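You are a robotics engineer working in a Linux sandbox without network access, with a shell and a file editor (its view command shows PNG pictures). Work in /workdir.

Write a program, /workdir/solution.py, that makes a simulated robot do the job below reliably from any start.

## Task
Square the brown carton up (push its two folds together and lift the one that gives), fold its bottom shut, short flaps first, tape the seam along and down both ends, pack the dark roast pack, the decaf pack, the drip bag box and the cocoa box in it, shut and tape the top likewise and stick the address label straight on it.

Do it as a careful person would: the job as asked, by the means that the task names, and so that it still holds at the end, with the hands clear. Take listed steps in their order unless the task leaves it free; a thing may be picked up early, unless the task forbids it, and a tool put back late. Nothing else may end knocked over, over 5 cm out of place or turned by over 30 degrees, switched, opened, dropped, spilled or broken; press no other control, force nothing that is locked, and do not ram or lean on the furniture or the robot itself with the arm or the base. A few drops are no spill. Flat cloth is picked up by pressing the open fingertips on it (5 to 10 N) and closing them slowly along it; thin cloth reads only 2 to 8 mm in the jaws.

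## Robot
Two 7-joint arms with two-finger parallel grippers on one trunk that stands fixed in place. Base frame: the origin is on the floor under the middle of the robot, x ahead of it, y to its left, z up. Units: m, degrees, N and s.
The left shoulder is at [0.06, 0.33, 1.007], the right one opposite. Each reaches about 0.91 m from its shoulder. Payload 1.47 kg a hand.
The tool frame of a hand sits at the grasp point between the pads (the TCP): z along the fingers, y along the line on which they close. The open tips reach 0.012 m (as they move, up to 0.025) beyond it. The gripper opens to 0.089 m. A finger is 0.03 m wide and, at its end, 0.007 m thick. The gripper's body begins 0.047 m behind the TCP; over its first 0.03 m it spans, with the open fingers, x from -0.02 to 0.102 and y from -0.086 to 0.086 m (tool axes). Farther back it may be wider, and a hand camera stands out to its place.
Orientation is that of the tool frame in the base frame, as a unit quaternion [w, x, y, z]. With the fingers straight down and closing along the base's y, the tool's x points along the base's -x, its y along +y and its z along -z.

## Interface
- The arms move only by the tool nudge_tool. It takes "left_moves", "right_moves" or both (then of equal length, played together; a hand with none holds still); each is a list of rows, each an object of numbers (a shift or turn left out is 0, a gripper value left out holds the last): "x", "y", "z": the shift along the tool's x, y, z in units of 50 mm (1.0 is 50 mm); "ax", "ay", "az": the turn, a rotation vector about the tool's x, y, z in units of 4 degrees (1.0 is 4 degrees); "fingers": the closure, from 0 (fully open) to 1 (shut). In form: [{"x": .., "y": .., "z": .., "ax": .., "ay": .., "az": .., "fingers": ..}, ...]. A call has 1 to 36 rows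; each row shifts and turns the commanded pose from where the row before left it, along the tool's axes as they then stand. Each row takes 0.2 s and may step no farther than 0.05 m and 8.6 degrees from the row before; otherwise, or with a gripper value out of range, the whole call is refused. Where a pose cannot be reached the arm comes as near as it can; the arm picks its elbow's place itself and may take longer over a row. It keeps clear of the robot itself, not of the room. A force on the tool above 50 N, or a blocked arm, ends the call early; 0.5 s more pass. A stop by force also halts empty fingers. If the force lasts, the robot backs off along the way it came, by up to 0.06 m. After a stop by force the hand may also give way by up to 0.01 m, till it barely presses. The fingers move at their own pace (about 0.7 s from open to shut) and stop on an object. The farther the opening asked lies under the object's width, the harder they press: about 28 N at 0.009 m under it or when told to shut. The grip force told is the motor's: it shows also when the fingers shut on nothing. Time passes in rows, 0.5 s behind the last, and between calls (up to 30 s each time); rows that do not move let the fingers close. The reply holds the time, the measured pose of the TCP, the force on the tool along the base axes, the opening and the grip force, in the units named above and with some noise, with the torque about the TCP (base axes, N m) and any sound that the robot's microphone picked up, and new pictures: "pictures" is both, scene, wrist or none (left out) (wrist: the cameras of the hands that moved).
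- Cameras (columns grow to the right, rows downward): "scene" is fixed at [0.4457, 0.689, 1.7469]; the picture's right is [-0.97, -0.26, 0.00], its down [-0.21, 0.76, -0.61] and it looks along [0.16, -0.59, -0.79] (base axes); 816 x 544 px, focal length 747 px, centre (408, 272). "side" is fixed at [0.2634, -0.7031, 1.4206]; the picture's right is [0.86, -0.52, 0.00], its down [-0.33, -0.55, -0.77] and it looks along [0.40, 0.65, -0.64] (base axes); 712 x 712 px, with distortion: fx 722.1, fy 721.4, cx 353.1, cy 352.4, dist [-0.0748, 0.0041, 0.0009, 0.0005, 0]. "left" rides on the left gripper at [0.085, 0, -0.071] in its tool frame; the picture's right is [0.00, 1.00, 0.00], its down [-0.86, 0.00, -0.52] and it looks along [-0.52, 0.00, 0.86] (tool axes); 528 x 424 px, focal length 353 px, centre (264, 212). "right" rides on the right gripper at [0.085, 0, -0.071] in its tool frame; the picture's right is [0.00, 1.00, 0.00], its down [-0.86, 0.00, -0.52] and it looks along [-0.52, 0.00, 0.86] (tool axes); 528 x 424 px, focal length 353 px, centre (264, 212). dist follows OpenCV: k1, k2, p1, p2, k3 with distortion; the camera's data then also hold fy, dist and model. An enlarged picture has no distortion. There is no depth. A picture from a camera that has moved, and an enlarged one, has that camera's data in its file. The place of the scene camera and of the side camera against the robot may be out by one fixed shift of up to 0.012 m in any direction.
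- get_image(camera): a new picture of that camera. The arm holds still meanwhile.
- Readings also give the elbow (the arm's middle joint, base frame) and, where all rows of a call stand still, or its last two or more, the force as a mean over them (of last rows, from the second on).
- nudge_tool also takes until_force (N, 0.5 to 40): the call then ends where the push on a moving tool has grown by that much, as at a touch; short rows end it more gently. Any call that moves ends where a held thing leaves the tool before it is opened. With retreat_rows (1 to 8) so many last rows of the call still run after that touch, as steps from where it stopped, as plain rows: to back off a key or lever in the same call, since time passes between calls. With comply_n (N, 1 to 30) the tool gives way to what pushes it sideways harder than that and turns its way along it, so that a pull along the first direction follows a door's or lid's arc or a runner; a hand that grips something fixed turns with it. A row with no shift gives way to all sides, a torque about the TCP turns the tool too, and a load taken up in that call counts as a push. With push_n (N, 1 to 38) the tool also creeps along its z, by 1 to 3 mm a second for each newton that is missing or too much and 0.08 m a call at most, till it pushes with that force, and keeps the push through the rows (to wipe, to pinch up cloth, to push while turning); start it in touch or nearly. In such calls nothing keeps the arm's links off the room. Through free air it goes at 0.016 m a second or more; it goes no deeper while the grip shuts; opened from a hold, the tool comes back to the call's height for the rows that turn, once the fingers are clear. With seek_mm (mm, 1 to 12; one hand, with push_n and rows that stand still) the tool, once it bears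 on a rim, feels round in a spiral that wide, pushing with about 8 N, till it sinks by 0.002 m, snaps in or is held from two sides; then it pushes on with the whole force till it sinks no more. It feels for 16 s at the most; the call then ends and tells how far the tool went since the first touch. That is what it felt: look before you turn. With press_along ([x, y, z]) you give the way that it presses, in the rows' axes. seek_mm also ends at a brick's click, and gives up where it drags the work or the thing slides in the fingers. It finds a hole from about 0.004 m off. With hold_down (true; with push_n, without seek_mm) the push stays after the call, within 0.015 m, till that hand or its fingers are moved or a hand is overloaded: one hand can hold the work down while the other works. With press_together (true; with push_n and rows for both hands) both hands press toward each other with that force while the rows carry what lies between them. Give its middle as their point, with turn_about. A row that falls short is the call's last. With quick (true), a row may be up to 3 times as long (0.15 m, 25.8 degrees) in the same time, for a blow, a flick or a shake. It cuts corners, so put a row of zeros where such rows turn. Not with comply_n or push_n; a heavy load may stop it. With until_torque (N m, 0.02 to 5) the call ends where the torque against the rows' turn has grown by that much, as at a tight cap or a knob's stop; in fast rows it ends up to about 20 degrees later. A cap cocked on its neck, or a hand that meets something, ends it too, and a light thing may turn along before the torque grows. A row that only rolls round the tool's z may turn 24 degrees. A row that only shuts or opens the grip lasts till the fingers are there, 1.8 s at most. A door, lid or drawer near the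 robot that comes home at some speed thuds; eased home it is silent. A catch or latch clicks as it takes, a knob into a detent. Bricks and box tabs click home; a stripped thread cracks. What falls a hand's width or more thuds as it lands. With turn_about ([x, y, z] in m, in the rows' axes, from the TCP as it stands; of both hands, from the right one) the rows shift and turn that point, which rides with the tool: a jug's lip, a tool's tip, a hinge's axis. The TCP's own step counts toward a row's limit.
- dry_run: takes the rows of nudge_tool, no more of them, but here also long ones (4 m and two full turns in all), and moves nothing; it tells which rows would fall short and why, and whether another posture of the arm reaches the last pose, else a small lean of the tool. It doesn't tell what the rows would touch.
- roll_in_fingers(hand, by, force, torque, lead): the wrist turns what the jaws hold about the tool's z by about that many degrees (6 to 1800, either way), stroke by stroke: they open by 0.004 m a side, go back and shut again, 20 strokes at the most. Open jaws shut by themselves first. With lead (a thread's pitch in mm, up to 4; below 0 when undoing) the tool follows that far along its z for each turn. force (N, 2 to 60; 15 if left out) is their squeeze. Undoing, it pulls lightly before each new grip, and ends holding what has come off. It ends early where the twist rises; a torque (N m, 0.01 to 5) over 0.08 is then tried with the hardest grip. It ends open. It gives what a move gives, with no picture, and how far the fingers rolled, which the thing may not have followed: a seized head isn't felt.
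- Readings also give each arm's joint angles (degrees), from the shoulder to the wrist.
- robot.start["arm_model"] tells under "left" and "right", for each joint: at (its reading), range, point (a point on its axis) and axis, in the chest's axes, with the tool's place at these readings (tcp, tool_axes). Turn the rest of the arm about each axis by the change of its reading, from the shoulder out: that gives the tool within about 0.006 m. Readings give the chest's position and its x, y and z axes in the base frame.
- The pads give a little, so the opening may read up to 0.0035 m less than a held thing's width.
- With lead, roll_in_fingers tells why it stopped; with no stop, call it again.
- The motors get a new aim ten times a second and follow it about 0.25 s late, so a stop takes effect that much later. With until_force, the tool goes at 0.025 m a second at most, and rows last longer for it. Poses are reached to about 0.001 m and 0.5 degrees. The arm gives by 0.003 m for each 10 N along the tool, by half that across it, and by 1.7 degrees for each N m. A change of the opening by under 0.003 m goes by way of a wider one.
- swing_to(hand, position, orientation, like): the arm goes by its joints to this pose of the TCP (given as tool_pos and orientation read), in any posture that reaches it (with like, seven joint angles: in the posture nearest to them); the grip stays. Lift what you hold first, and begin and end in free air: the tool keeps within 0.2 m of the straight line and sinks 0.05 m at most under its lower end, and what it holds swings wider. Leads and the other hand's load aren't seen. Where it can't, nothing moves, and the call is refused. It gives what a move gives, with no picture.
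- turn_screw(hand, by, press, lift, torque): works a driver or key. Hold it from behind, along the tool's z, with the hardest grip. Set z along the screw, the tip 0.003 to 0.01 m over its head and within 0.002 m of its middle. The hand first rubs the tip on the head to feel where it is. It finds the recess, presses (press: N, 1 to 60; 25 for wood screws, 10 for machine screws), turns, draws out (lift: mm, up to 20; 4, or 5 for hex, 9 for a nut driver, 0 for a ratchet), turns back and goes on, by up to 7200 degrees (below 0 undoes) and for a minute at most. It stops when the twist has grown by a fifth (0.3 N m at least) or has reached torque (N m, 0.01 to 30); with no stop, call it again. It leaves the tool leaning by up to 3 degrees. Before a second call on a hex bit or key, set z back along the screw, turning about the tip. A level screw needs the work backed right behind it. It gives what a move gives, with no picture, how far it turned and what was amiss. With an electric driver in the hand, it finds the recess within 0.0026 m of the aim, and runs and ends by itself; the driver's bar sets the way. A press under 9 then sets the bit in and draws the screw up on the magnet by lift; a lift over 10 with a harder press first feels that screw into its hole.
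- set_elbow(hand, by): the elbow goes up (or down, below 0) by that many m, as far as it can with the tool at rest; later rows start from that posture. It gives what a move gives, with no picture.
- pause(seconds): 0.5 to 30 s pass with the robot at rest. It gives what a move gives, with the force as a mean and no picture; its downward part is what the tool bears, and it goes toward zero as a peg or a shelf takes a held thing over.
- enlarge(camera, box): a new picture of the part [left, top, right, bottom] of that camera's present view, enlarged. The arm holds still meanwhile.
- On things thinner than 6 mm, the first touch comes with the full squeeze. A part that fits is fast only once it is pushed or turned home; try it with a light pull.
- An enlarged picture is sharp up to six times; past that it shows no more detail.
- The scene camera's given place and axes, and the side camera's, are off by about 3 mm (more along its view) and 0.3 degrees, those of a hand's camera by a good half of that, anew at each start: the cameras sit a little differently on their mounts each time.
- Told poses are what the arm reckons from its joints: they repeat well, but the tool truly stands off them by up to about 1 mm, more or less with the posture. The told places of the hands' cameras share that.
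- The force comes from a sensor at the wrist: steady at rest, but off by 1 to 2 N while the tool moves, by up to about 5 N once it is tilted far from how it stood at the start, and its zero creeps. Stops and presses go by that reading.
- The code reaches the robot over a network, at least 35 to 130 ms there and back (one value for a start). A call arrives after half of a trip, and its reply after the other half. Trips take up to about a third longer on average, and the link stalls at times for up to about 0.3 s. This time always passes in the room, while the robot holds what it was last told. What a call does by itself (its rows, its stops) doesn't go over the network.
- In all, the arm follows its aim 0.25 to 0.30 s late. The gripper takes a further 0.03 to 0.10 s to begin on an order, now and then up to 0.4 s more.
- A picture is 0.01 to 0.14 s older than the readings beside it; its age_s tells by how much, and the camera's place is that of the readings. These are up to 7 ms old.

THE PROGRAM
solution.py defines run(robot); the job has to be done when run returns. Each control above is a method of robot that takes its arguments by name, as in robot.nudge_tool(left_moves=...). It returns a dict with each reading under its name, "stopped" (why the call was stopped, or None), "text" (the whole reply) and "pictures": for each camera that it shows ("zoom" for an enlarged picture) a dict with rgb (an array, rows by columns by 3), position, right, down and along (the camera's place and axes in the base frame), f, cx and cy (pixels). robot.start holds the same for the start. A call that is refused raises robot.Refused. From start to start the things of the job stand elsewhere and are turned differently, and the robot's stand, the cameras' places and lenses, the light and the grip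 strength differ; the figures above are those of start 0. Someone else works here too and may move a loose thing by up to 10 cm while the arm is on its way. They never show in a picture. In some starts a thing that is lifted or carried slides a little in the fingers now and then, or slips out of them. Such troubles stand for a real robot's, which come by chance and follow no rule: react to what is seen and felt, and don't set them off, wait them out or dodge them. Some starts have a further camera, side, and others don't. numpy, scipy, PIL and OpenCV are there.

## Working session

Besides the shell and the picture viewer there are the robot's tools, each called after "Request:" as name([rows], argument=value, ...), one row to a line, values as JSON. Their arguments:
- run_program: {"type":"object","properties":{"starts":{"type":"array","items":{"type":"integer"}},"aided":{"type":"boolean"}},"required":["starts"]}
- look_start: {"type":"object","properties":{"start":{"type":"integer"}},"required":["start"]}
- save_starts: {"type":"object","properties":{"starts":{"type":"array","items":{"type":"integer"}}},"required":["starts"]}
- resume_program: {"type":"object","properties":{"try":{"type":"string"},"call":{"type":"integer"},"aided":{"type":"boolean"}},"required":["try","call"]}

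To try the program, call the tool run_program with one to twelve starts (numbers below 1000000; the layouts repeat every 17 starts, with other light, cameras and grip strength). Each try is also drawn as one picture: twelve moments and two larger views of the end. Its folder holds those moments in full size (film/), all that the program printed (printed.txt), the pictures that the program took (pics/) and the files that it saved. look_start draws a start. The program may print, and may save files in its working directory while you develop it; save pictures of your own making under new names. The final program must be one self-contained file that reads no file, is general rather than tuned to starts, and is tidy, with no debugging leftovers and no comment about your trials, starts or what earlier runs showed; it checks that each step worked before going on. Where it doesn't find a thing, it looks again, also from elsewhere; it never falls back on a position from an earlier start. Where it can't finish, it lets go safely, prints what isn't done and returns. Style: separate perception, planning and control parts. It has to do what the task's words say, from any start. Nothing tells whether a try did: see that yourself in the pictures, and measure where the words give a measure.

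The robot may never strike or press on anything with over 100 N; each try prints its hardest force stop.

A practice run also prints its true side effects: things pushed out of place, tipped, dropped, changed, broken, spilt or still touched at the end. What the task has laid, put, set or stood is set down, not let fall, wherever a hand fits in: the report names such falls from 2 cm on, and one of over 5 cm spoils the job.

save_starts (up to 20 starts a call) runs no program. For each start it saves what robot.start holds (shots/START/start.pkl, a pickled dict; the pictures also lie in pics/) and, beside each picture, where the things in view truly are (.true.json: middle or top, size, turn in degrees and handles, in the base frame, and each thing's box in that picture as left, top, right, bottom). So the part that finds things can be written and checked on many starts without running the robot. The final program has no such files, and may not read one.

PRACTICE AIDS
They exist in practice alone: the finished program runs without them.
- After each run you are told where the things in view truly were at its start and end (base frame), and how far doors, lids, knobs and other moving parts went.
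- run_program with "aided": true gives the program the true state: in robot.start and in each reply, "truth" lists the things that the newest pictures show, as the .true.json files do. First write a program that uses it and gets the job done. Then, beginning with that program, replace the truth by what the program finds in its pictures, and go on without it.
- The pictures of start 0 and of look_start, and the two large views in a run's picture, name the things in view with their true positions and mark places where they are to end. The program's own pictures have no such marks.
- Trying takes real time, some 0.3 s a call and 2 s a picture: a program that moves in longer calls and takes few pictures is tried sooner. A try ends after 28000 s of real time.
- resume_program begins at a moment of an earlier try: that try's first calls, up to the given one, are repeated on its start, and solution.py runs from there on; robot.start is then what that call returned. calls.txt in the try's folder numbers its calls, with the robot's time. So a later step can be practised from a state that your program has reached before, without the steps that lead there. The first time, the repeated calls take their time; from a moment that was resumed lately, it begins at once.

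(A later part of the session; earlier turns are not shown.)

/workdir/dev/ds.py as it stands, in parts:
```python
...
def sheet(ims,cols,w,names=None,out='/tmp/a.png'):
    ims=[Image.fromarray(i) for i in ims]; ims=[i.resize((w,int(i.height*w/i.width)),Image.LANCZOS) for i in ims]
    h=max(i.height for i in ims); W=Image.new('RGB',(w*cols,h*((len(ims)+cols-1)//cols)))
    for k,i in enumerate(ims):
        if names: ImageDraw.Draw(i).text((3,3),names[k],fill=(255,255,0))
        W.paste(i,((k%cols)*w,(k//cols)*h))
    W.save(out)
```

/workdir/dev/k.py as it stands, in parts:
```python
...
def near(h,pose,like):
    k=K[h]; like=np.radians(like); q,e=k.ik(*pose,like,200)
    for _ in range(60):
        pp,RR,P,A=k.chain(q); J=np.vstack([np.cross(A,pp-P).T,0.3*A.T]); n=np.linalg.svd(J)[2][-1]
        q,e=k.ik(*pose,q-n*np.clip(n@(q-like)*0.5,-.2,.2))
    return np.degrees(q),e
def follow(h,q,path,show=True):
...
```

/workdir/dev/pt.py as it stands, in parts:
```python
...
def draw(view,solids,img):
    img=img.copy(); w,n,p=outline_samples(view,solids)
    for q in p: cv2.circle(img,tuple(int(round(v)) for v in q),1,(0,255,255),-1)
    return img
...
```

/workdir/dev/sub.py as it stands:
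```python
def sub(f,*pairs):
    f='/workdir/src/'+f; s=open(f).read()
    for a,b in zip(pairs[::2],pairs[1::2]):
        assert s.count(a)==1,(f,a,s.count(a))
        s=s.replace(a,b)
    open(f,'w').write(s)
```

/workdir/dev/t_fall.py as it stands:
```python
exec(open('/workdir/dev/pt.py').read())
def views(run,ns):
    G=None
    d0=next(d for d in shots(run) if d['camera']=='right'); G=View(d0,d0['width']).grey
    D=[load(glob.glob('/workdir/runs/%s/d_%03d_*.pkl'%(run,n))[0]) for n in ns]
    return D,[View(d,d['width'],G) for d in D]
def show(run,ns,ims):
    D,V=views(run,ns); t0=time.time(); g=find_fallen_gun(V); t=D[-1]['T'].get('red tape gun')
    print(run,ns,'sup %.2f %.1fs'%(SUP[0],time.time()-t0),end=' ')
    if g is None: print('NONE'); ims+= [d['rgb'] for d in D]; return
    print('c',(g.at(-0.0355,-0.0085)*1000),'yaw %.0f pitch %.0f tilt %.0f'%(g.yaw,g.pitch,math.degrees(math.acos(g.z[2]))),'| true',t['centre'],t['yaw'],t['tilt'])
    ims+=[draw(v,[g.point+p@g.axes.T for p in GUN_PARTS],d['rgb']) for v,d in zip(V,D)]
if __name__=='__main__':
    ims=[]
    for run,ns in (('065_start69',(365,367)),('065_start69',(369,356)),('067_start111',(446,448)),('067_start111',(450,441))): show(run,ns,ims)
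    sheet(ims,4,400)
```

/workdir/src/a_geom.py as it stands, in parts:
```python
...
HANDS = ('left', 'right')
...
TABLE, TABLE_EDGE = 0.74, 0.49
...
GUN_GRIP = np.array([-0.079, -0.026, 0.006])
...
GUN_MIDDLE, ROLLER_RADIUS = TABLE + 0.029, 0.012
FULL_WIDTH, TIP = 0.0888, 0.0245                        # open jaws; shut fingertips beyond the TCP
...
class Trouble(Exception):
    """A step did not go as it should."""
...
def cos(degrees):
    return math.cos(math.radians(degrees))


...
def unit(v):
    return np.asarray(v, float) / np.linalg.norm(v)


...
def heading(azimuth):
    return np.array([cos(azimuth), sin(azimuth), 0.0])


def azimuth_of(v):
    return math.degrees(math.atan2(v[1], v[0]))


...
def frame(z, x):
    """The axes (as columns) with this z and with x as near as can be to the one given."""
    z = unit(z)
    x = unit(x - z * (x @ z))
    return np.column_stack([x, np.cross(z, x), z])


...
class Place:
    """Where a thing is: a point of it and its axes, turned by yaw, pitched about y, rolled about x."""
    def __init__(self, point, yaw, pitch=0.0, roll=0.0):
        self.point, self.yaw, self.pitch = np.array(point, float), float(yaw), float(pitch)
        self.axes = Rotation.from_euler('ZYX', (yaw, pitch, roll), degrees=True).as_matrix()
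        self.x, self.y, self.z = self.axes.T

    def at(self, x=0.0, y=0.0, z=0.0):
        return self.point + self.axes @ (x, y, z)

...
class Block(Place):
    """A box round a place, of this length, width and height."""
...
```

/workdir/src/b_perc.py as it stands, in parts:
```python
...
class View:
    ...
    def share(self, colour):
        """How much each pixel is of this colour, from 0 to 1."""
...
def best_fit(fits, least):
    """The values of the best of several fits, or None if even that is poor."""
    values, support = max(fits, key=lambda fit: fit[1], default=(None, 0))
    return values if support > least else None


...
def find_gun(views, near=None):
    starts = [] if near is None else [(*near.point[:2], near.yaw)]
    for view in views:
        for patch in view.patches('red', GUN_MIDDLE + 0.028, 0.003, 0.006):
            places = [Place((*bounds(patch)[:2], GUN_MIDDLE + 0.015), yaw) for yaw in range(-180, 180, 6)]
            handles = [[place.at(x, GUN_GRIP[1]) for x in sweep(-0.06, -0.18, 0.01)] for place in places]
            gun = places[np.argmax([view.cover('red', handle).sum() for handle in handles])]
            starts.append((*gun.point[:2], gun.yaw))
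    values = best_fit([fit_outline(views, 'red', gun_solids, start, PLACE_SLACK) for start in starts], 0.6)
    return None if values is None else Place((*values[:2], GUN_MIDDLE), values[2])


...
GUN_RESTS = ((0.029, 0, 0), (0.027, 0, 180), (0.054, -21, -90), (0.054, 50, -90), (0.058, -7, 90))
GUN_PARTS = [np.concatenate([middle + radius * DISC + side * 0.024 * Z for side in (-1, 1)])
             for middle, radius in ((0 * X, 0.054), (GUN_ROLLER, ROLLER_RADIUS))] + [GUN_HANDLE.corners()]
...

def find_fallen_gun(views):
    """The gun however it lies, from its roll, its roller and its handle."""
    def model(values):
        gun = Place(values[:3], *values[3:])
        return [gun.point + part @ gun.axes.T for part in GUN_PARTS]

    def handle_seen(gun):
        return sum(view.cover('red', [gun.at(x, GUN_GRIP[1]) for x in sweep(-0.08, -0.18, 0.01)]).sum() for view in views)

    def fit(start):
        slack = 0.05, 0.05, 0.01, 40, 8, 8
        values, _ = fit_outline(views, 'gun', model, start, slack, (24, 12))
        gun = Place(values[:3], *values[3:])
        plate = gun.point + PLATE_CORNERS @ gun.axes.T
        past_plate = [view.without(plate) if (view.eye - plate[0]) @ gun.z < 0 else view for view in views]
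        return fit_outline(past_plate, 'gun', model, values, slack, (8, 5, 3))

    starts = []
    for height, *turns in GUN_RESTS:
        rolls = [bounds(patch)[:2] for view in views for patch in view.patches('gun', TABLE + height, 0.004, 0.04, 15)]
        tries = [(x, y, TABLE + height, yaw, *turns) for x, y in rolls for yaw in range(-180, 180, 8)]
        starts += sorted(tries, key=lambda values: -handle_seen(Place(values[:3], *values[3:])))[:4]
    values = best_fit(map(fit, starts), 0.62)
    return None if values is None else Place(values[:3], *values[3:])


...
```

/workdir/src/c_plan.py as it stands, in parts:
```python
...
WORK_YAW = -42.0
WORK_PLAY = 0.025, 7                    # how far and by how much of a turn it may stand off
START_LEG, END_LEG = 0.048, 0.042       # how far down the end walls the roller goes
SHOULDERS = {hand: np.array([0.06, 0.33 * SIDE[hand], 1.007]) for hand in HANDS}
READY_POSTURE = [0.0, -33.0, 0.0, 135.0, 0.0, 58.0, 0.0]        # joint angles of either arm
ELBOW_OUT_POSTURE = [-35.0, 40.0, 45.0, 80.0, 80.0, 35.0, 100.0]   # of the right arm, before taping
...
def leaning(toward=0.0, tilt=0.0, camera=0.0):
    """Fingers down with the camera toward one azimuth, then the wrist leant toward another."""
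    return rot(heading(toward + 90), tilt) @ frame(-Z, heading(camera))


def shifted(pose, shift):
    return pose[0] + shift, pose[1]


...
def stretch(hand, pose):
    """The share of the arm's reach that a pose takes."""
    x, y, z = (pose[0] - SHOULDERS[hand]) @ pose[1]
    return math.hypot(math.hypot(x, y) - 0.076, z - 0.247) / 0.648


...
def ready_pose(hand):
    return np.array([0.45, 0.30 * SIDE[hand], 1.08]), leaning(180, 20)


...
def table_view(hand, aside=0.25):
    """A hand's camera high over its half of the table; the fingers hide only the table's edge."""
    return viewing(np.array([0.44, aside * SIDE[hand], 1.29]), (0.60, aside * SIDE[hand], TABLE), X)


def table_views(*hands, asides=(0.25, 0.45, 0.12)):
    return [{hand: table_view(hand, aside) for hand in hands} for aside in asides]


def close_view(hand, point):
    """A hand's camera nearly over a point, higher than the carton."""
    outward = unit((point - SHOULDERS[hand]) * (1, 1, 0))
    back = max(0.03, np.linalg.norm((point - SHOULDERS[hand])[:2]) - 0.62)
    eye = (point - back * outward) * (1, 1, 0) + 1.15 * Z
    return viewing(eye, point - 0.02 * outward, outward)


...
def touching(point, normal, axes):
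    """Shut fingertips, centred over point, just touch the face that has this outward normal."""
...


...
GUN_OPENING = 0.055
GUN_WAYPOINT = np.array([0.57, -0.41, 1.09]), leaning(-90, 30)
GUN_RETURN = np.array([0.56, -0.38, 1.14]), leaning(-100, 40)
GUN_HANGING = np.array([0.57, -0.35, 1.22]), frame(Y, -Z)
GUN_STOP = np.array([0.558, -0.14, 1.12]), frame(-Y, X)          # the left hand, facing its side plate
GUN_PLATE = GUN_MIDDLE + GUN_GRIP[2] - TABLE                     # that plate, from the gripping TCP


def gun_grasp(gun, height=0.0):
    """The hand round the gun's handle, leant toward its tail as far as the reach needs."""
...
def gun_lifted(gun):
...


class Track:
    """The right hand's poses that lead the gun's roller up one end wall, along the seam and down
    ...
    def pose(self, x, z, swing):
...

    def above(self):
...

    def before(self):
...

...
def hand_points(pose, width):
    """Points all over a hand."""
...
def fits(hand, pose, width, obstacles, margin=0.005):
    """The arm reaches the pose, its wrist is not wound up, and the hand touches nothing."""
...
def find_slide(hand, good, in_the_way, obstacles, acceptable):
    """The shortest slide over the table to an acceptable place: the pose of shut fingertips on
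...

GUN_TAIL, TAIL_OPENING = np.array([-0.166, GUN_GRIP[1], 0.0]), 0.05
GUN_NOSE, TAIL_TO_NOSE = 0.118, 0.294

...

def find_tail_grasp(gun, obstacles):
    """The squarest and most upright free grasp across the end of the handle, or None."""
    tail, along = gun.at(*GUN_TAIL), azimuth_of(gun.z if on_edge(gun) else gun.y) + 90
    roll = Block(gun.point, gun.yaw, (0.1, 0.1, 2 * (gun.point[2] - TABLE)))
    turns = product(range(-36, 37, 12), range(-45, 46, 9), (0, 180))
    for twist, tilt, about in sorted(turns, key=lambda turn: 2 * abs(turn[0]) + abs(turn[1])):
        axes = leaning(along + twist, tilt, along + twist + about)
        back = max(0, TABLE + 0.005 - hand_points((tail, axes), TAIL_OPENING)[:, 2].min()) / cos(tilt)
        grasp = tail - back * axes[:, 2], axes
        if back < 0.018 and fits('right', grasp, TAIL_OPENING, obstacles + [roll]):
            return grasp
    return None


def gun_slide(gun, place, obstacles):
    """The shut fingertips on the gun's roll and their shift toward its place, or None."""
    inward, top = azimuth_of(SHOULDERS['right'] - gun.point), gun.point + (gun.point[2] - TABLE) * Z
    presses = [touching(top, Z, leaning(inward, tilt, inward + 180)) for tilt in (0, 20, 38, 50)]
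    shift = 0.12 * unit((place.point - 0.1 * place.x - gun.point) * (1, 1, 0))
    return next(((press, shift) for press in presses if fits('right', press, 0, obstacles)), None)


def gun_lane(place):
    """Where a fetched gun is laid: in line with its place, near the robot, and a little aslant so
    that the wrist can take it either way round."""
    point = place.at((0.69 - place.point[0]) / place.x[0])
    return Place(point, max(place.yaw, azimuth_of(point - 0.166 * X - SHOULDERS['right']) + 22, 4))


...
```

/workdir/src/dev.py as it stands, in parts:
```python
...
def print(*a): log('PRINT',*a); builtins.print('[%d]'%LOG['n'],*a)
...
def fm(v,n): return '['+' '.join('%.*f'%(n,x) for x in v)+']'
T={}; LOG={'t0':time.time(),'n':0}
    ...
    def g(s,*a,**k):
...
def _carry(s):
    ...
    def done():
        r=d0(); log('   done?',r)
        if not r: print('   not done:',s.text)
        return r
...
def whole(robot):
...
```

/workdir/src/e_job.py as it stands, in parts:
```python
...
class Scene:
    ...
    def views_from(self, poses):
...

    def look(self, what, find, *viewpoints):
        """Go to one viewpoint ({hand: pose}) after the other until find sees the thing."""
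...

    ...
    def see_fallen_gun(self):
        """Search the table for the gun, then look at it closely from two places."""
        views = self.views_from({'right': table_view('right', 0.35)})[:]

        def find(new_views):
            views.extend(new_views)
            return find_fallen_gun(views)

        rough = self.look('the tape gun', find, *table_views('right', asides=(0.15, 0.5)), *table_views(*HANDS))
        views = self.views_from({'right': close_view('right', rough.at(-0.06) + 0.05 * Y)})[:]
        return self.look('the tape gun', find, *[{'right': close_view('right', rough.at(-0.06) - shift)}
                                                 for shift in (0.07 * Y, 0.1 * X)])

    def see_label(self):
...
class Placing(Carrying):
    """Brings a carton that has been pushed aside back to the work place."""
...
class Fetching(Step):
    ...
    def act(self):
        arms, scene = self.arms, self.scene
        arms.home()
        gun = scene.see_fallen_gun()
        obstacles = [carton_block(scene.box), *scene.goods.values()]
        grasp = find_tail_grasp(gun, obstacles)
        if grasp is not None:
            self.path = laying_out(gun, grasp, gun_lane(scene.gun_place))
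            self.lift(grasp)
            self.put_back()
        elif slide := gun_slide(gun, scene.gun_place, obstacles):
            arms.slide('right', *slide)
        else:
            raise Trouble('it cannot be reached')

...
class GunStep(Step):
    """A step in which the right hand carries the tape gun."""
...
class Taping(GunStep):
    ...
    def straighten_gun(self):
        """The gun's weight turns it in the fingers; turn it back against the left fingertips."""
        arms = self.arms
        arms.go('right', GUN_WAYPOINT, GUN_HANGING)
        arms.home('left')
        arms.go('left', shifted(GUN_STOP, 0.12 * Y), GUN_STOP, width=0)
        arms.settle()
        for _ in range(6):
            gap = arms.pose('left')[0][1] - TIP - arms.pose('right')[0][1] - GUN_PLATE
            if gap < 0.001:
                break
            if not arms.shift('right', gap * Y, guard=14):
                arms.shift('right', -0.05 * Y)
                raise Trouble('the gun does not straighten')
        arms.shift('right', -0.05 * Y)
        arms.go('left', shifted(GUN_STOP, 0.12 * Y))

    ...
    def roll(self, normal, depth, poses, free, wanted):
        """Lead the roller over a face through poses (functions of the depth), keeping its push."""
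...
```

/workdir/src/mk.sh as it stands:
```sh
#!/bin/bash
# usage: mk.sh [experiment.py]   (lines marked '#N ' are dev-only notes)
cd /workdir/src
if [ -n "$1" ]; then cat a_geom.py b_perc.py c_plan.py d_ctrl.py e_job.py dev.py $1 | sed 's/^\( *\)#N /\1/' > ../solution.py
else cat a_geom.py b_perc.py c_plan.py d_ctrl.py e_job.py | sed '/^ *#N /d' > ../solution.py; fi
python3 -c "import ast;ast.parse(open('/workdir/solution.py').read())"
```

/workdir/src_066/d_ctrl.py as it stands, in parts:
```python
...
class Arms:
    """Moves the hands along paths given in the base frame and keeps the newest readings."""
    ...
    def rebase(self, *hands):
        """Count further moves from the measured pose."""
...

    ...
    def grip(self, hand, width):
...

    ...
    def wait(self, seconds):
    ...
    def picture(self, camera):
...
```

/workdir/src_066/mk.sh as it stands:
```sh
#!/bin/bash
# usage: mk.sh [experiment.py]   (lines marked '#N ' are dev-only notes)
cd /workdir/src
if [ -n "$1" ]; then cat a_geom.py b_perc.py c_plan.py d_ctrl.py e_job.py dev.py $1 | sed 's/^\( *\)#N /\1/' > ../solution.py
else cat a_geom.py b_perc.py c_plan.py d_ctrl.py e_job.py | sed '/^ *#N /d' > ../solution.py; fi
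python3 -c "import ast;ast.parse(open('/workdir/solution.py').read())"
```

```bash
cd /workdir; cat > /tmp/t.py <<'EOF'
exec(open('/workdir/dev/t_fall.py').read().split("if __name__")[0])
ims=[]
for run,ns in (('068_start20',(57,59)),('068_start21',(53,55)),('068_start19',(135,137)),('068_start19',(141,143))):
    D,V=views(run,ns)
    t0=time.time(); g=find_fallen_gun(V); fits=sorted(SUP[1],key=lambda f:-f[1]); print(run,ns,'%.0fs'%(time.time()-t0),[(np.r_[f[0][:3]*1000,f[0][3:]],round(f[1],2)) for f in fits[:2]])
    v=fits[0][0]; g=Place(v[:3],*v[3:])
    ims+=[draw(v,[g.point+p@g.axes.T for p in GUN_PARTS],d['rgb']) for v,d in zip(V,D)]+[np.repeat((v.share('gun')*255).astype(np.uint8)[...,None],3,2) for v in V]
sheet(ims,4,400)
EOF
python3 /tmp/t.py
```

```text
068_start20 (57, 59) 1s [(array([ 715.3, -400.8,  767.4,  157.6,   -3.6,  179.1]), 0.83), (array([ 715.3, -400.8,  767.4,  157.6,   -3.5,  179.1]), 0.83)]
068_start21 (53, 55) 1s [(array([ 670.4, -227.3,  793. ,   56.6,    2.1,  -22.7]), 0.67), (array([ 670.2, -227.2,  793.5,   56.7,    1.8,  -22.9]), 0.67)]
068_start19 (135, 137) 1s [(array([ 674.1, -362.5,  766.1,  -90.6,   -0.9,  184.4]), 0.94), (array([ 674.1, -362.5,  766.1,  -90.7,   -0.9,  184.3]), 0.94)]
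068_start19 (141, 143) 0s []Traceback (most recent call last):
  File "/tmp/t.py", line 6, in <module>
    v=fits[0][0]; g=Place(v[:3],*v[3:])
      ~~~~^^^
IndexError: list index out of range
```

View /tmp/a.png

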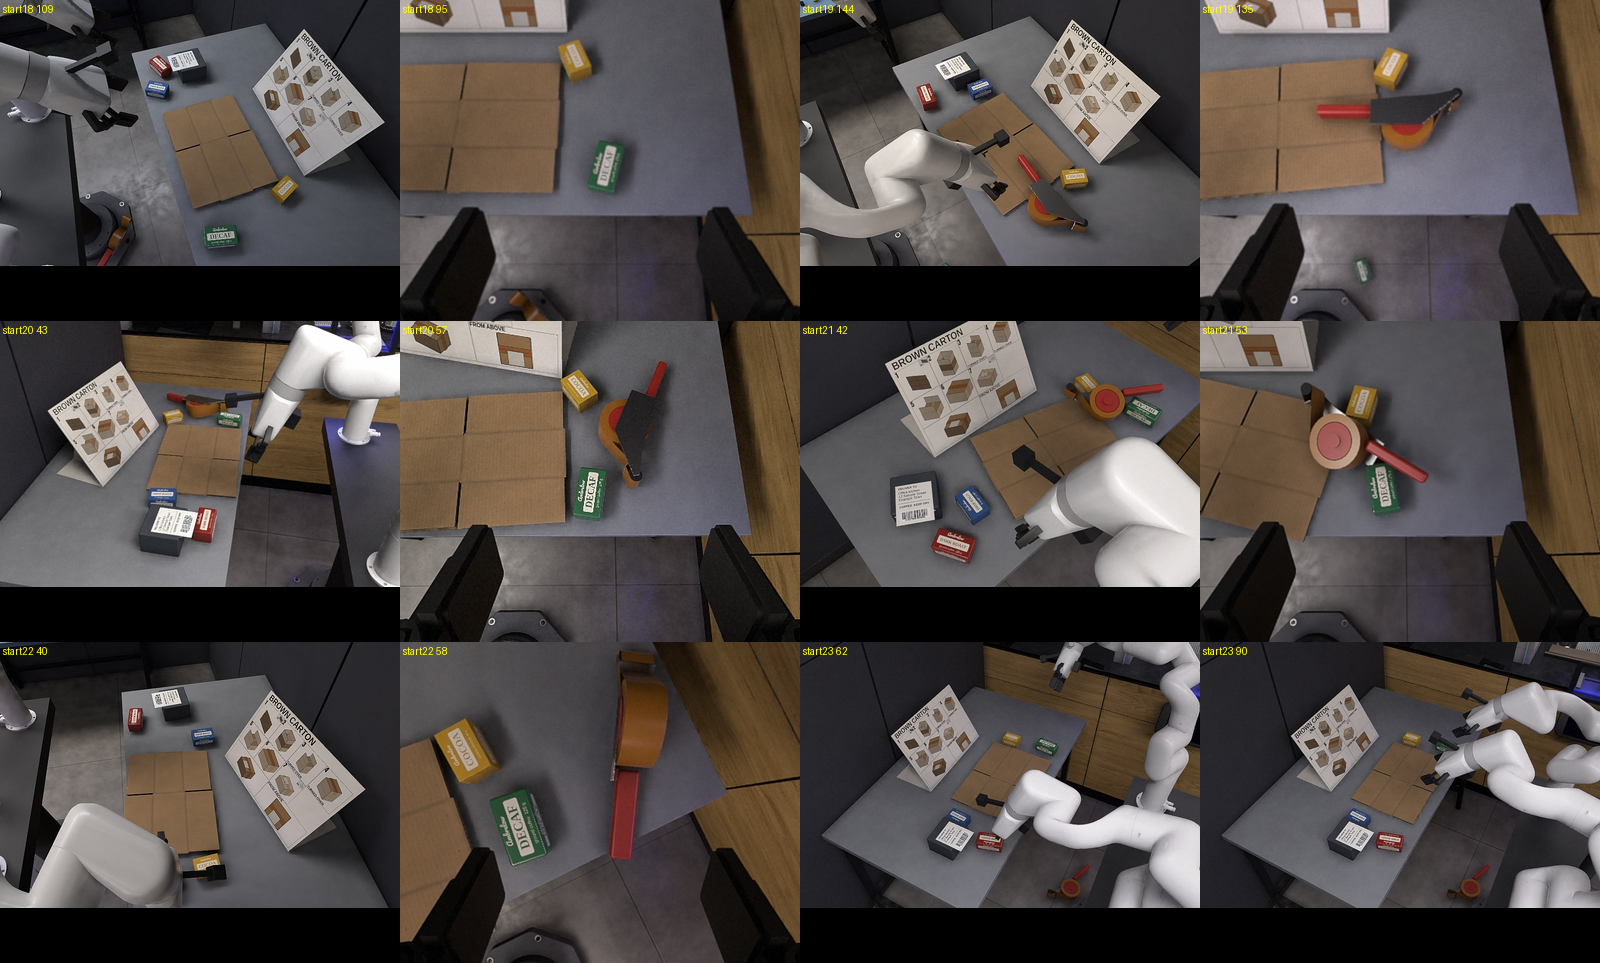

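```bash
cd /workdir; cat > /tmp/p3.py <<'EOF'
from sub import sub
sub('a_geom.py', "self.point, self.yaw, self.pitch = np.array(point, float), float(yaw), float(pitch)",
 "self.point, self.yaw, self.pitch, self.roll = np.array(point, float), float(yaw), float(pitch), roll")
sub('b_perc.py', "def find_fallen_gun(views):", "def find_fallen_gun(views, near=None):",
"""    starts = []
    for height, *turns in GUN_RESTS:""", """    starts = [] if near is None else [(*near.point, near.yaw, near.pitch, near.roll)]
    for height, *turns in GUN_RESTS:""")
sub('e_job.py', '''        """Search the table for the gun, then look at it closely from two places."""
        views = self.views_from({'right': table_view('right', 0.35)})[:]

        def find(new_views):
            views.extend(new_views)
            return find_fallen_gun(views)

        rough = self.look('the tape gun', find, *table_views('right', asides=(0.15, 0.5)), *table_views(*HANDS))
        views = self.views_from({'right': close_view('right', rough.at(-0.06) + 0.05 * Y)})[:]
        return self.look('the tape gun', find, *[{'right': close_view('right', rough.at(-0.06) - shift)}
                                                 for shift in (0.07 * Y, 0.1 * X)])
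''', '''        """Search the table for the gun, then look at it closely from two places."""
        views = self.views_from({'right': table_view('right', 0.35)})[:]

        def find(new_views):
            views.extend(new_views)
            return find_fallen_gun(views)

        rough = self.look('the tape gun', find, *table_views('right', asides=(0.15, 0.5)), *table_views(*HANDS))
        close = [self.views_from({'right': close_view('right', rough.at(-0.06) + aside * Y)})[0] for aside in (0.05, -0.05)]
        return find_fallen_gun(close, rough) or rough
''')
EOF
PYTHONPATH=dev python3 /tmp/p3.py
cat > /tmp/t.py <<'EOF'
exec(open('/workdir/dev/t_fall.py').read().split("if __name__")[0])
ims=[]
for run,ns,cs in (('068_start20',(57,59),(61,63)),('068_start21',(53,55),(57,59)),('068_start19',(135,137),(139,141))):
    D,V=views(run,ns); g=find_fallen_gun(V)
    D,V=views(run,cs); g=find_fallen_gun(V,g)
    fits=sorted(SUP[1],key=lambda f:-f[1]); print(run,ns,[(np.r_[f[0][:3]*1000,f[0][3:]],round(f[1],2)) for f in fits[:2]])
    v=fits[0][0]; g=Place(v[:3],*v[3:])
    ims+=[draw(v,[g.point+p@g.axes.T for p in GUN_PARTS],d['rgb']) for v,d in zip(V,D)]+[np.repeat((v.share('gun')*255).astype(np.uint8)[...,None],3,2) for v in V]
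sheet(ims,4,400)
EOF
python3 /tmp/t.py
```

```text
068_start20 (57, 59) [(array([ 714.1, -404.2,  767.3,  157.5,   -3.4,  180.4]), 0.91), (array([ 950. , -713.2,  696. , -184.5,  -10.7,  123.7]), 0.29)]
068_start21 (53, 55) [(array([ 670.7, -228.8,  789.6,   56.7,   -0.1,  -21.6]), 0.56), (array([ 743.6, -201.6,  769.8,   57.9,    9.3,  159.7]), 0.35)]
068_start19 (135, 137) [(array([ 674.1, -362.9,  765.8,  -90.1,   -0.1,  181.6]), 0.92)]
```

View /tmp/a.png

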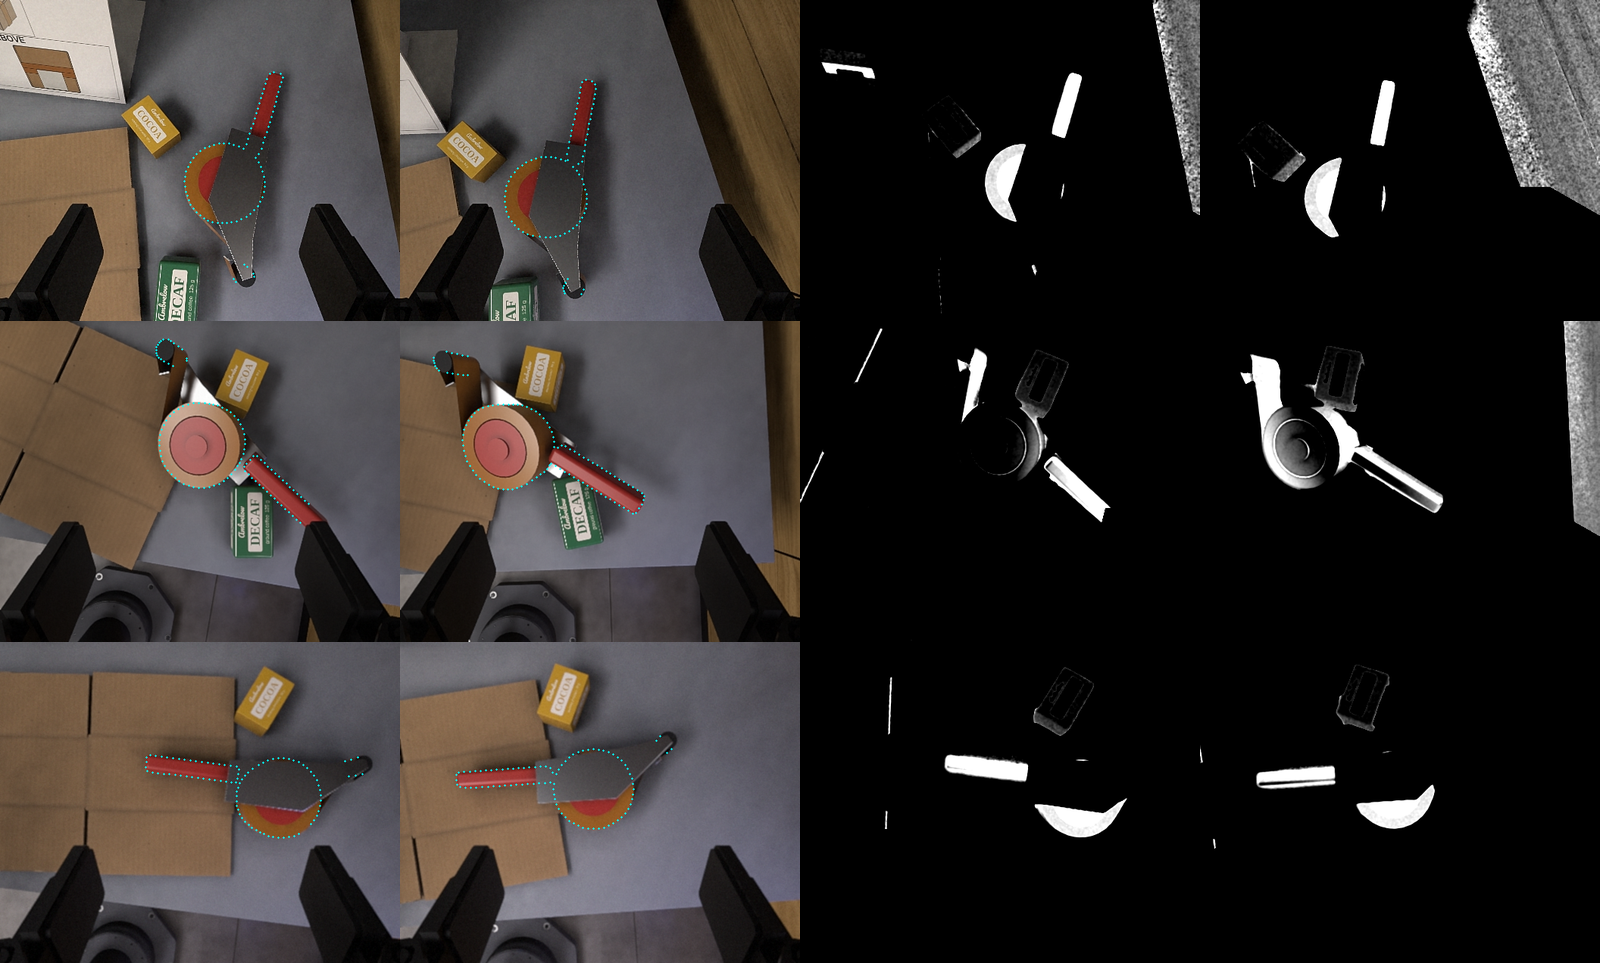

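```bash
cd /workdir; cat > /tmp/p4.py <<'EOF'
from sub import sub
sub('b_perc.py', "TABLE + height, 0.004, 0.04, 15)", "TABLE + height, 0.002, 0.04, 11)", "best_fit(map(fit, starts), 0.62)", "best_fit(map(fit, starts), 0.55)")
sub('c_plan.py',
'''GUN_WAYPOINT = np.array([0.57, -0.41, 1.09]), leaning(-90, 30)
GUN_RETURN = np.array([0.56, -0.38, 1.14]), leaning(-100, 40)
GUN_HANGING = np.array([0.57, -0.35, 1.22]), frame(Y, -Z)
GUN_STOP = np.array([0.558, -0.14, 1.12]), frame(-Y, X)          # the left hand, facing its side plate
GUN_PLATE = GUN_MIDDLE + GUN_GRIP[2] - TABLE                     # that plate, from the gripping TCP
''', '''GUN_WAYPOINT = np.array([0.65, -0.40, 1.09]), leaning(-115, 40, -10)
GUN_RETURN = np.array([0.66, -0.38, 1.12]), leaning(-125, 48, -10)

# The gun is straightened where the right TCP gets to this place, with its side plate on the left fingertips.
STRAIGHT = Place((0.70, -0.19, 1.22), 70)
GUN_HANGING = STRAIGHT.at(-0.15), frame(STRAIGHT.x, -Z)
GUN_STOP = touching(STRAIGHT.at(GUN_MIDDLE + GUN_GRIP[2] - TABLE, 0.012, -0.10), STRAIGHT.x, frame(heading(-85), X))
''',
'''GUN_TAIL, TAIL_OPENING = np.array([-0.166, GUN_GRIP[1], 0.0]), 0.05
GUN_NOSE, TAIL_TO_NOSE = 0.118, 0.294''', '''GUN_TAIL, TAIL_OPENING = np.array([-0.16, GUN_GRIP[1], 0.0]), 0.066
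GUN_NOSE, TAIL_TO_NOSE = 0.118, 0.29''',
'''    roll = Block(gun.point, gun.yaw, (0.1, 0.1, 2 * (gun.point[2] - TABLE)))
    turns = product(range(-36, 37, 12), range(-45, 46, 9), (0, 180))
''', '''    turns = product(range(-30, 31, 15), range(-45, 46, 9), (0, 180))
''',
'''        back = max(0, TABLE + 0.005 - hand_points((tail, axes), TAIL_OPENING)[:, 2].min()) / cos(tilt)
        grasp = tail - back * axes[:, 2], axes
        if back < 0.018 and fits('right', grasp, TAIL_OPENING, obstacles + [roll]):
''', '''        back = max(0, TABLE + 0.003 - hand_points((tail, axes), 0.03)[:, 2].min()) / cos(tilt)
        grasp = tail - back * axes[:, 2], axes
        if back < 0.021 and fits('right', grasp, TAIL_OPENING, obstacles + [roll_block(gun)]):
''',
'''def find_tail_grasp(gun, obstacles):''', '''def roll_block(gun):
    return Block(gun.point, gun.yaw, (0.09, 0.09, 2 * (gun.point[2] - TABLE)))


def find_tail_grasp(gun, obstacles):''',
'''def gun_slide(gun, place, obstacles):
    """The shut fingertips on the gun's roll and their shift toward its place, or None."""
    inward, top = azimuth_of(SHOULDERS['right'] - gun.point), gun.point + (gun.point[2] - TABLE) * Z
    presses = [touching(top, Z, leaning(inward, tilt, inward + 180)) for tilt in (0, 20, 38, 50)]
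    shift = 0.12 * unit((place.point - 0.1 * place.x - gun.point) * (1, 1, 0))
    return next(((press, shift) for press in presses if fits('right', press, 0, obstacles)), None)
''', '''def find_gun_slide(gun, obstacles):
    """A slide by its roll that frees the gun's tail and keeps its nose on the table, or None."""
    def free(roll):
        there = Place(roll.point, gun.yaw, gun.pitch, gun.roll)
        return there.at(GUN_NOSE)[0] > TABLE_EDGE and find_tail_grasp(there, obstacles) is not None

    return find_slide('right', roll_block(gun), obstacles, obstacles, free)
''',
"point - 0.166 * X - SHOULDERS", "point + GUN_TAIL[0] * X - SHOULDERS")
sub('e_job.py',
"slide := gun_slide(gun, scene.gun_place, obstacles)", "slide := find_gun_slide(gun, obstacles)",
'''            gap = arms.pose('left')[0][1] - TIP - arms.pose('right')[0][1] - GUN_PLATE
            if gap < 0.001:
                break
            if not arms.shift('right', gap * Y, guard=14):
                arms.shift('right', -0.05 * Y)
                raise Trouble('the gun does not straighten')
        arms.shift('right', -0.05 * Y)
''', '''            gap = (arms.pose('left')[0] - GUN_STOP[0] + STRAIGHT.point - arms.pose('right')[0]) @ STRAIGHT.x
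            if gap < 0.001:
                break
            if not arms.shift('right', gap * STRAIGHT.x, guard=14):
                arms.shift('right', -0.05 * STRAIGHT.x)
                raise Trouble('the gun does not straighten')
        arms.shift('right', -0.05 * STRAIGHT.x)
''')
EOF
PYTHONPATH=dev python3 /tmp/p4.py; cat dev/k.py | head -70
```

```text
import pickle
for f in ('a_geom','c_plan'): exec(open(f'/workdir/src/{f}.py').read())
Rot=Rotation
exec(open('/workdir/dev/kin.py').read())
np.set_printoptions(precision=3,suppress=True,linewidth=200)
S=pickle.load(open('/workdir/shots/7/start.pkl','rb'))
K={h:Kin(S['arm_model'][h],np.array(S['chest position'])) for h in HANDS}
def near(h,pose,like):
    k=K[h]; like=np.radians(like); q,e=k.ik(*pose,like,200)
    for _ in range(60):
        pp,RR,P,A=k.chain(q); J=np.vstack([np.cross(A,pp-P).T,0.3*A.T]); n=np.linalg.svd(J)[2][-1]
        q,e=k.ik(*pose,q-n*np.clip(n@(q-like)*0.5,-.2,.2))
    return np.degrees(q),e
def follow(h,q,path,show=True):
    k=K[h]; q=np.radians(q); p0,R0=k.chain(q)[:2]; out=[]
    for p,R in path:
        w=Rot.from_matrix(R0.T@R).as_rotvec(); n=int(max(np.linalg.norm(p-p0)/0.01,np.linalg.norm(w)/0.04))+1; worst=0
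        for t in np.linspace(0,1,n+1)[1:]:
            q,e=k.ik(p0+t*(p-p0),R0@Rot.from_rotvec(t*w).as_matrix(),q); worst=max(worst,e)
        p0,R0=p,R; out.append(np.degrees(q))
        if show: print(np.round(p,3),np.round(np.degrees(q)).astype(int),'el',k.chain(q)[2][3],'ERR %.3f'%worst if worst>1e-3 else '')
    return out
def swing(h,q0,q1):
    for t in np.linspace(0,1,7):
        p,R=K[h].chain(np.radians(np.add(q0,t*np.subtract(q1,q0))))[:2]; print('  sw',p,'z',R[:,2],'x',R[:,0])
```

```bash
cd /workdir; cat > /tmp/t.py <<'EOF'
exec(open('/workdir/dev/k.py').read())
for g in (Place((0.72,-0.45,GUN_MIDDLE),10),Place((0.82,-0.58,GUN_MIDDLE),-5)):
  for zb in (0.891,0.798):
    box=Place((0.612,-0.04,zb),-42); tr=Track(box)
    q,e=near('right',gun_grasp(g),[-7,37,-6,98,5,45,-13]); print('gun',g.point,zb)
    follow('right',q,[gun_lifted(g),GUN_WAYPOINT,GUN_HANGING,shifted(GUN_HANGING,0.155*STRAIGHT.x),shifted(GUN_HANGING,0.1*STRAIGHT.x),tr.above(),tr.before()],zb>0.8)
    q,e=near('right',tr.before(),[-22,41,26,79,97,48,88])
    follow('right',q,[GUN_RETURN,gun_lifted(g),gun_grasp(g)])
print([stretch('right',p) for p in (GUN_WAYPOINT,GUN_RETURN,GUN_HANGING)],stretch('left',GUN_STOP))
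follow('left',READY_POSTURE,[ready_pose('left'),shifted(GUN_STOP,0.12*Y),GUN_STOP])
EOF
python3 /tmp/t.py
```

```text
gun [ 0.72  -0.45   0.769] 0.891
[ 0.597 -0.498  0.975] [-13  18  -5  93   2  69 -29] el [ 0.195 -0.366  1.27 ] 
[ 0.65 -0.4   1.09] [-21  18   0  83  41  80 -19] el [ 0.189 -0.38   1.271] 
[ 0.649 -0.331  1.22 ] [-29  17   4  91  87  94  72] el [ 0.179 -0.391  1.273] 
[ 0.702 -0.185  1.22 ] [-16  19  11  88  91  75  73] el [ 0.2   -0.36   1.268] 
[ 0.683 -0.237  1.22 ] [-21  17   9  91  90  82  72] el [ 0.188 -0.37   1.273] 
[ 0.67  -0.099  1.254] [ -7   0  20 105 110  37  65] el [ 0.113 -0.318  1.3  ] 
[ 0.825 -0.239  1.161] [-14  33  13  76  98  51 101] el [ 0.259 -0.366  1.226] 
[ 0.66 -0.38  1.12] [-35  12  17  92  46  68 -23] el [ 0.158 -0.379  1.284] 
[ 0.597 -0.498  0.975] [-26  18  10  93  -3  69 -25] el [ 0.189 -0.383  1.27 ] 
[ 0.647 -0.489  0.775] [-22  40   9  93  -8  47 -20] el [ 0.275 -0.41   1.197] 
gun [ 0.72  -0.45   0.769] 0.798
[ 0.66 -0.38  1.12] [-34  12  16  92  46  68 -23] el [ 0.158 -0.379  1.284] 
[ 0.597 -0.498  0.975] [-26  18  10  93  -3  69 -25] el [ 0.19  -0.383  1.27 ] 
[ 0.647 -0.489  0.775] [-22  40   8  93  -7  47 -21] el [ 0.275 -0.409  1.197] 
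gun [ 0.82  -0.58   0.769] 0.891
[ 0.649 -0.591  0.975] [-20  31  -6  75   6  68 -22] el [ 0.24  -0.402  1.233] 
[ 0.65 -0.4   1.09] [-25  18   4  83  39  79 -19] el [ 0.187 -0.384  1.271] 
[ 0.649 -0.331  1.22 ] [-33  17   9  91  86  93  72] el [ 0.177 -0.395  1.273] 
[ 0.702 -0.185  1.22 ] [-20  19  16  88  90  74  73] el [ 0.2   -0.365  1.268] 
[ 0.683 -0.237  1.22 ] [-25  17  13  91  89  81  72] el [ 0.187 -0.375  1.272] 
[ 0.67  -0.099  1.254] [-11   0  24 105 110  37  65] el [ 0.113 -0.318  1.3  ] 
[ 0.825 -0.239  1.161] [-16  33  17  76  96  49 101] el [ 0.259 -0.372  1.225] 
[ 0.66 -0.38  1.12] [-35  12  17  92  46  68 -23] el [ 0.158 -0.379  1.284] 
[ 0.649 -0.591  0.975] [-27  31   4  76   0  68 -19] el [ 0.234 -0.416  1.233] 
[ 0.739 -0.599  0.775] [-24  64   3  51  -1  59 -17] el [ 0.324 -0.443  1.087] 
gun [ 0.82  -0.58   0.769] 0.798
[ 0.66 -0.38  1.12] [-34  12  16  92  46  68 -23] el [ 0.158 -0.379  1.284] 
[ 0.649 -0.591  0.975] [-27  31   3  76   0  68 -19] el [ 0.234 -0.415  1.233] 
[ 0.739 -0.599  0.775] [-24  64   3  51  -1  59 -17] el [ 0.324 -0.442  1.087] 
[0.8568125653250706, 0.8133913639424549, 0.801202956293196] 0.9155648939296068
[0.45 0.3  1.08] [  1 -33   3 135   1  58   4] el [-0.056  0.329  1.281] 
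[ 0.701 -0.002  1.12 ] [  9  35   0  78  96  77 -24] el [0.27  0.295 1.215] 
[ 0.701 -0.122  1.12 ] [ 20  43   3  66  97  64 -21] el [0.284 0.247 1.184] 
```

```bash
cd /workdir; cat > src/x13.py <<'EOF'
import random
INJ={'n':None,'rnd':random.Random(),'off':False,'rows':0}
def gun_truth():
    t=T['red tape gun']; return '%s yaw %.0f tilt %.0f'%(fm(np.array(t['centre'])*1000,0),t['yaw'],t['tilt'])
_call1=Arms._call
def _call2(s,control,**a):
    if control=='nudge_tool' and 'right_moves' in a and s.carrying['right'] and INJ['n'] is not None and not INJ['off'] and LOG['tag'].startswith('tap'):
        n=len(a['right_moves']); INJ['rows']+=n
        if INJ['n']<n:
            k=INJ['n']; INJ['n']=None; a={m:[dict(r) for r in v[:k+3]] for m,v in a.items() if m.endswith('moves')}
            a['right_moves'][k]['fingers']=0.4
            _call1(s,control,**a); s.rebase(); s.carrying['right']=False; p=s.pose('right')[0]; s.grip('right',FULL_WIDTH); s.wait(2); s.picture('scene')
            print('DROP row',INJ['rows']-n+k,'from',fm(p*1000,0)); raise Trouble('injected')
        INJ['n']-=n
    return _call1(s,control,**a)
Arms._call=_call2
_act=Taping.act
def act(s):
    s.k=getattr(s,'k',0)+1; INJ['n']=INJ['rnd'].randint(5,INJ_MAX[s.k-1]) if s.k<=len(INJ_MAX) else None; INJ['rows']=0; INJ['off']=False; LOG['tag']=s.text
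    try: _act(s)
    finally: INJ['n']=None
Taping.act=act
INJ_MAX=(85,170)
_take=GunStep.take_gun
def take(s): LOG['tag']=s.text; _take(s)
GunStep.take_gun=take
_sw=Arms.swing
def swing(s,hand,pose,angles):
    if angles is ELBOW_OUT_POSTURE: INJ['off']=True
    _sw(s,hand,pose,angles)
Arms.swing=swing
_lv=Taping.leave_track
def lv(s): INJ['off']=False; _lv(s)
Taping.leave_track=lv
_ff=Scene.see_fallen_gun
def ff(s):
    g=_ff(s); print('  fallen',fm(g.at(-0.0355,-0.0085)*1000,0),'%.0f %.0f %.0f'%(g.yaw,g.pitch,g.roll),'| true',gun_truth()); return g
Scene.see_fallen_gun=ff
_pl=Placing.act
def pl(s): print('  placing from',fm(s.scene.box.point*1000,0),'%.0f'%s.scene.box.yaw); _pl(s)
Placing.act=pl
def run(robot): whole(robot)
EOF
sed -i "s/        if not r: print('   not done:',s.text)/        if not r and not s.LOOK_FIRST: print('   not done:',s.text)/" src/dev.py
sed -i 's/WORK_PLAY = 0.025, 7 /WORK_PLAY = 0.035, 8 /' src/c_plan.py
src/mk.sh x13.py; python3 dev/lint.py | grep -v 'unused local\|foreign' | head -5
```

```text
UNDEFINED self in top
UNDEFINED depth in top
unused globals ['middle', 'radius', 'run']
unused attrs []
long lines [1815, 1993] lines 2059
```

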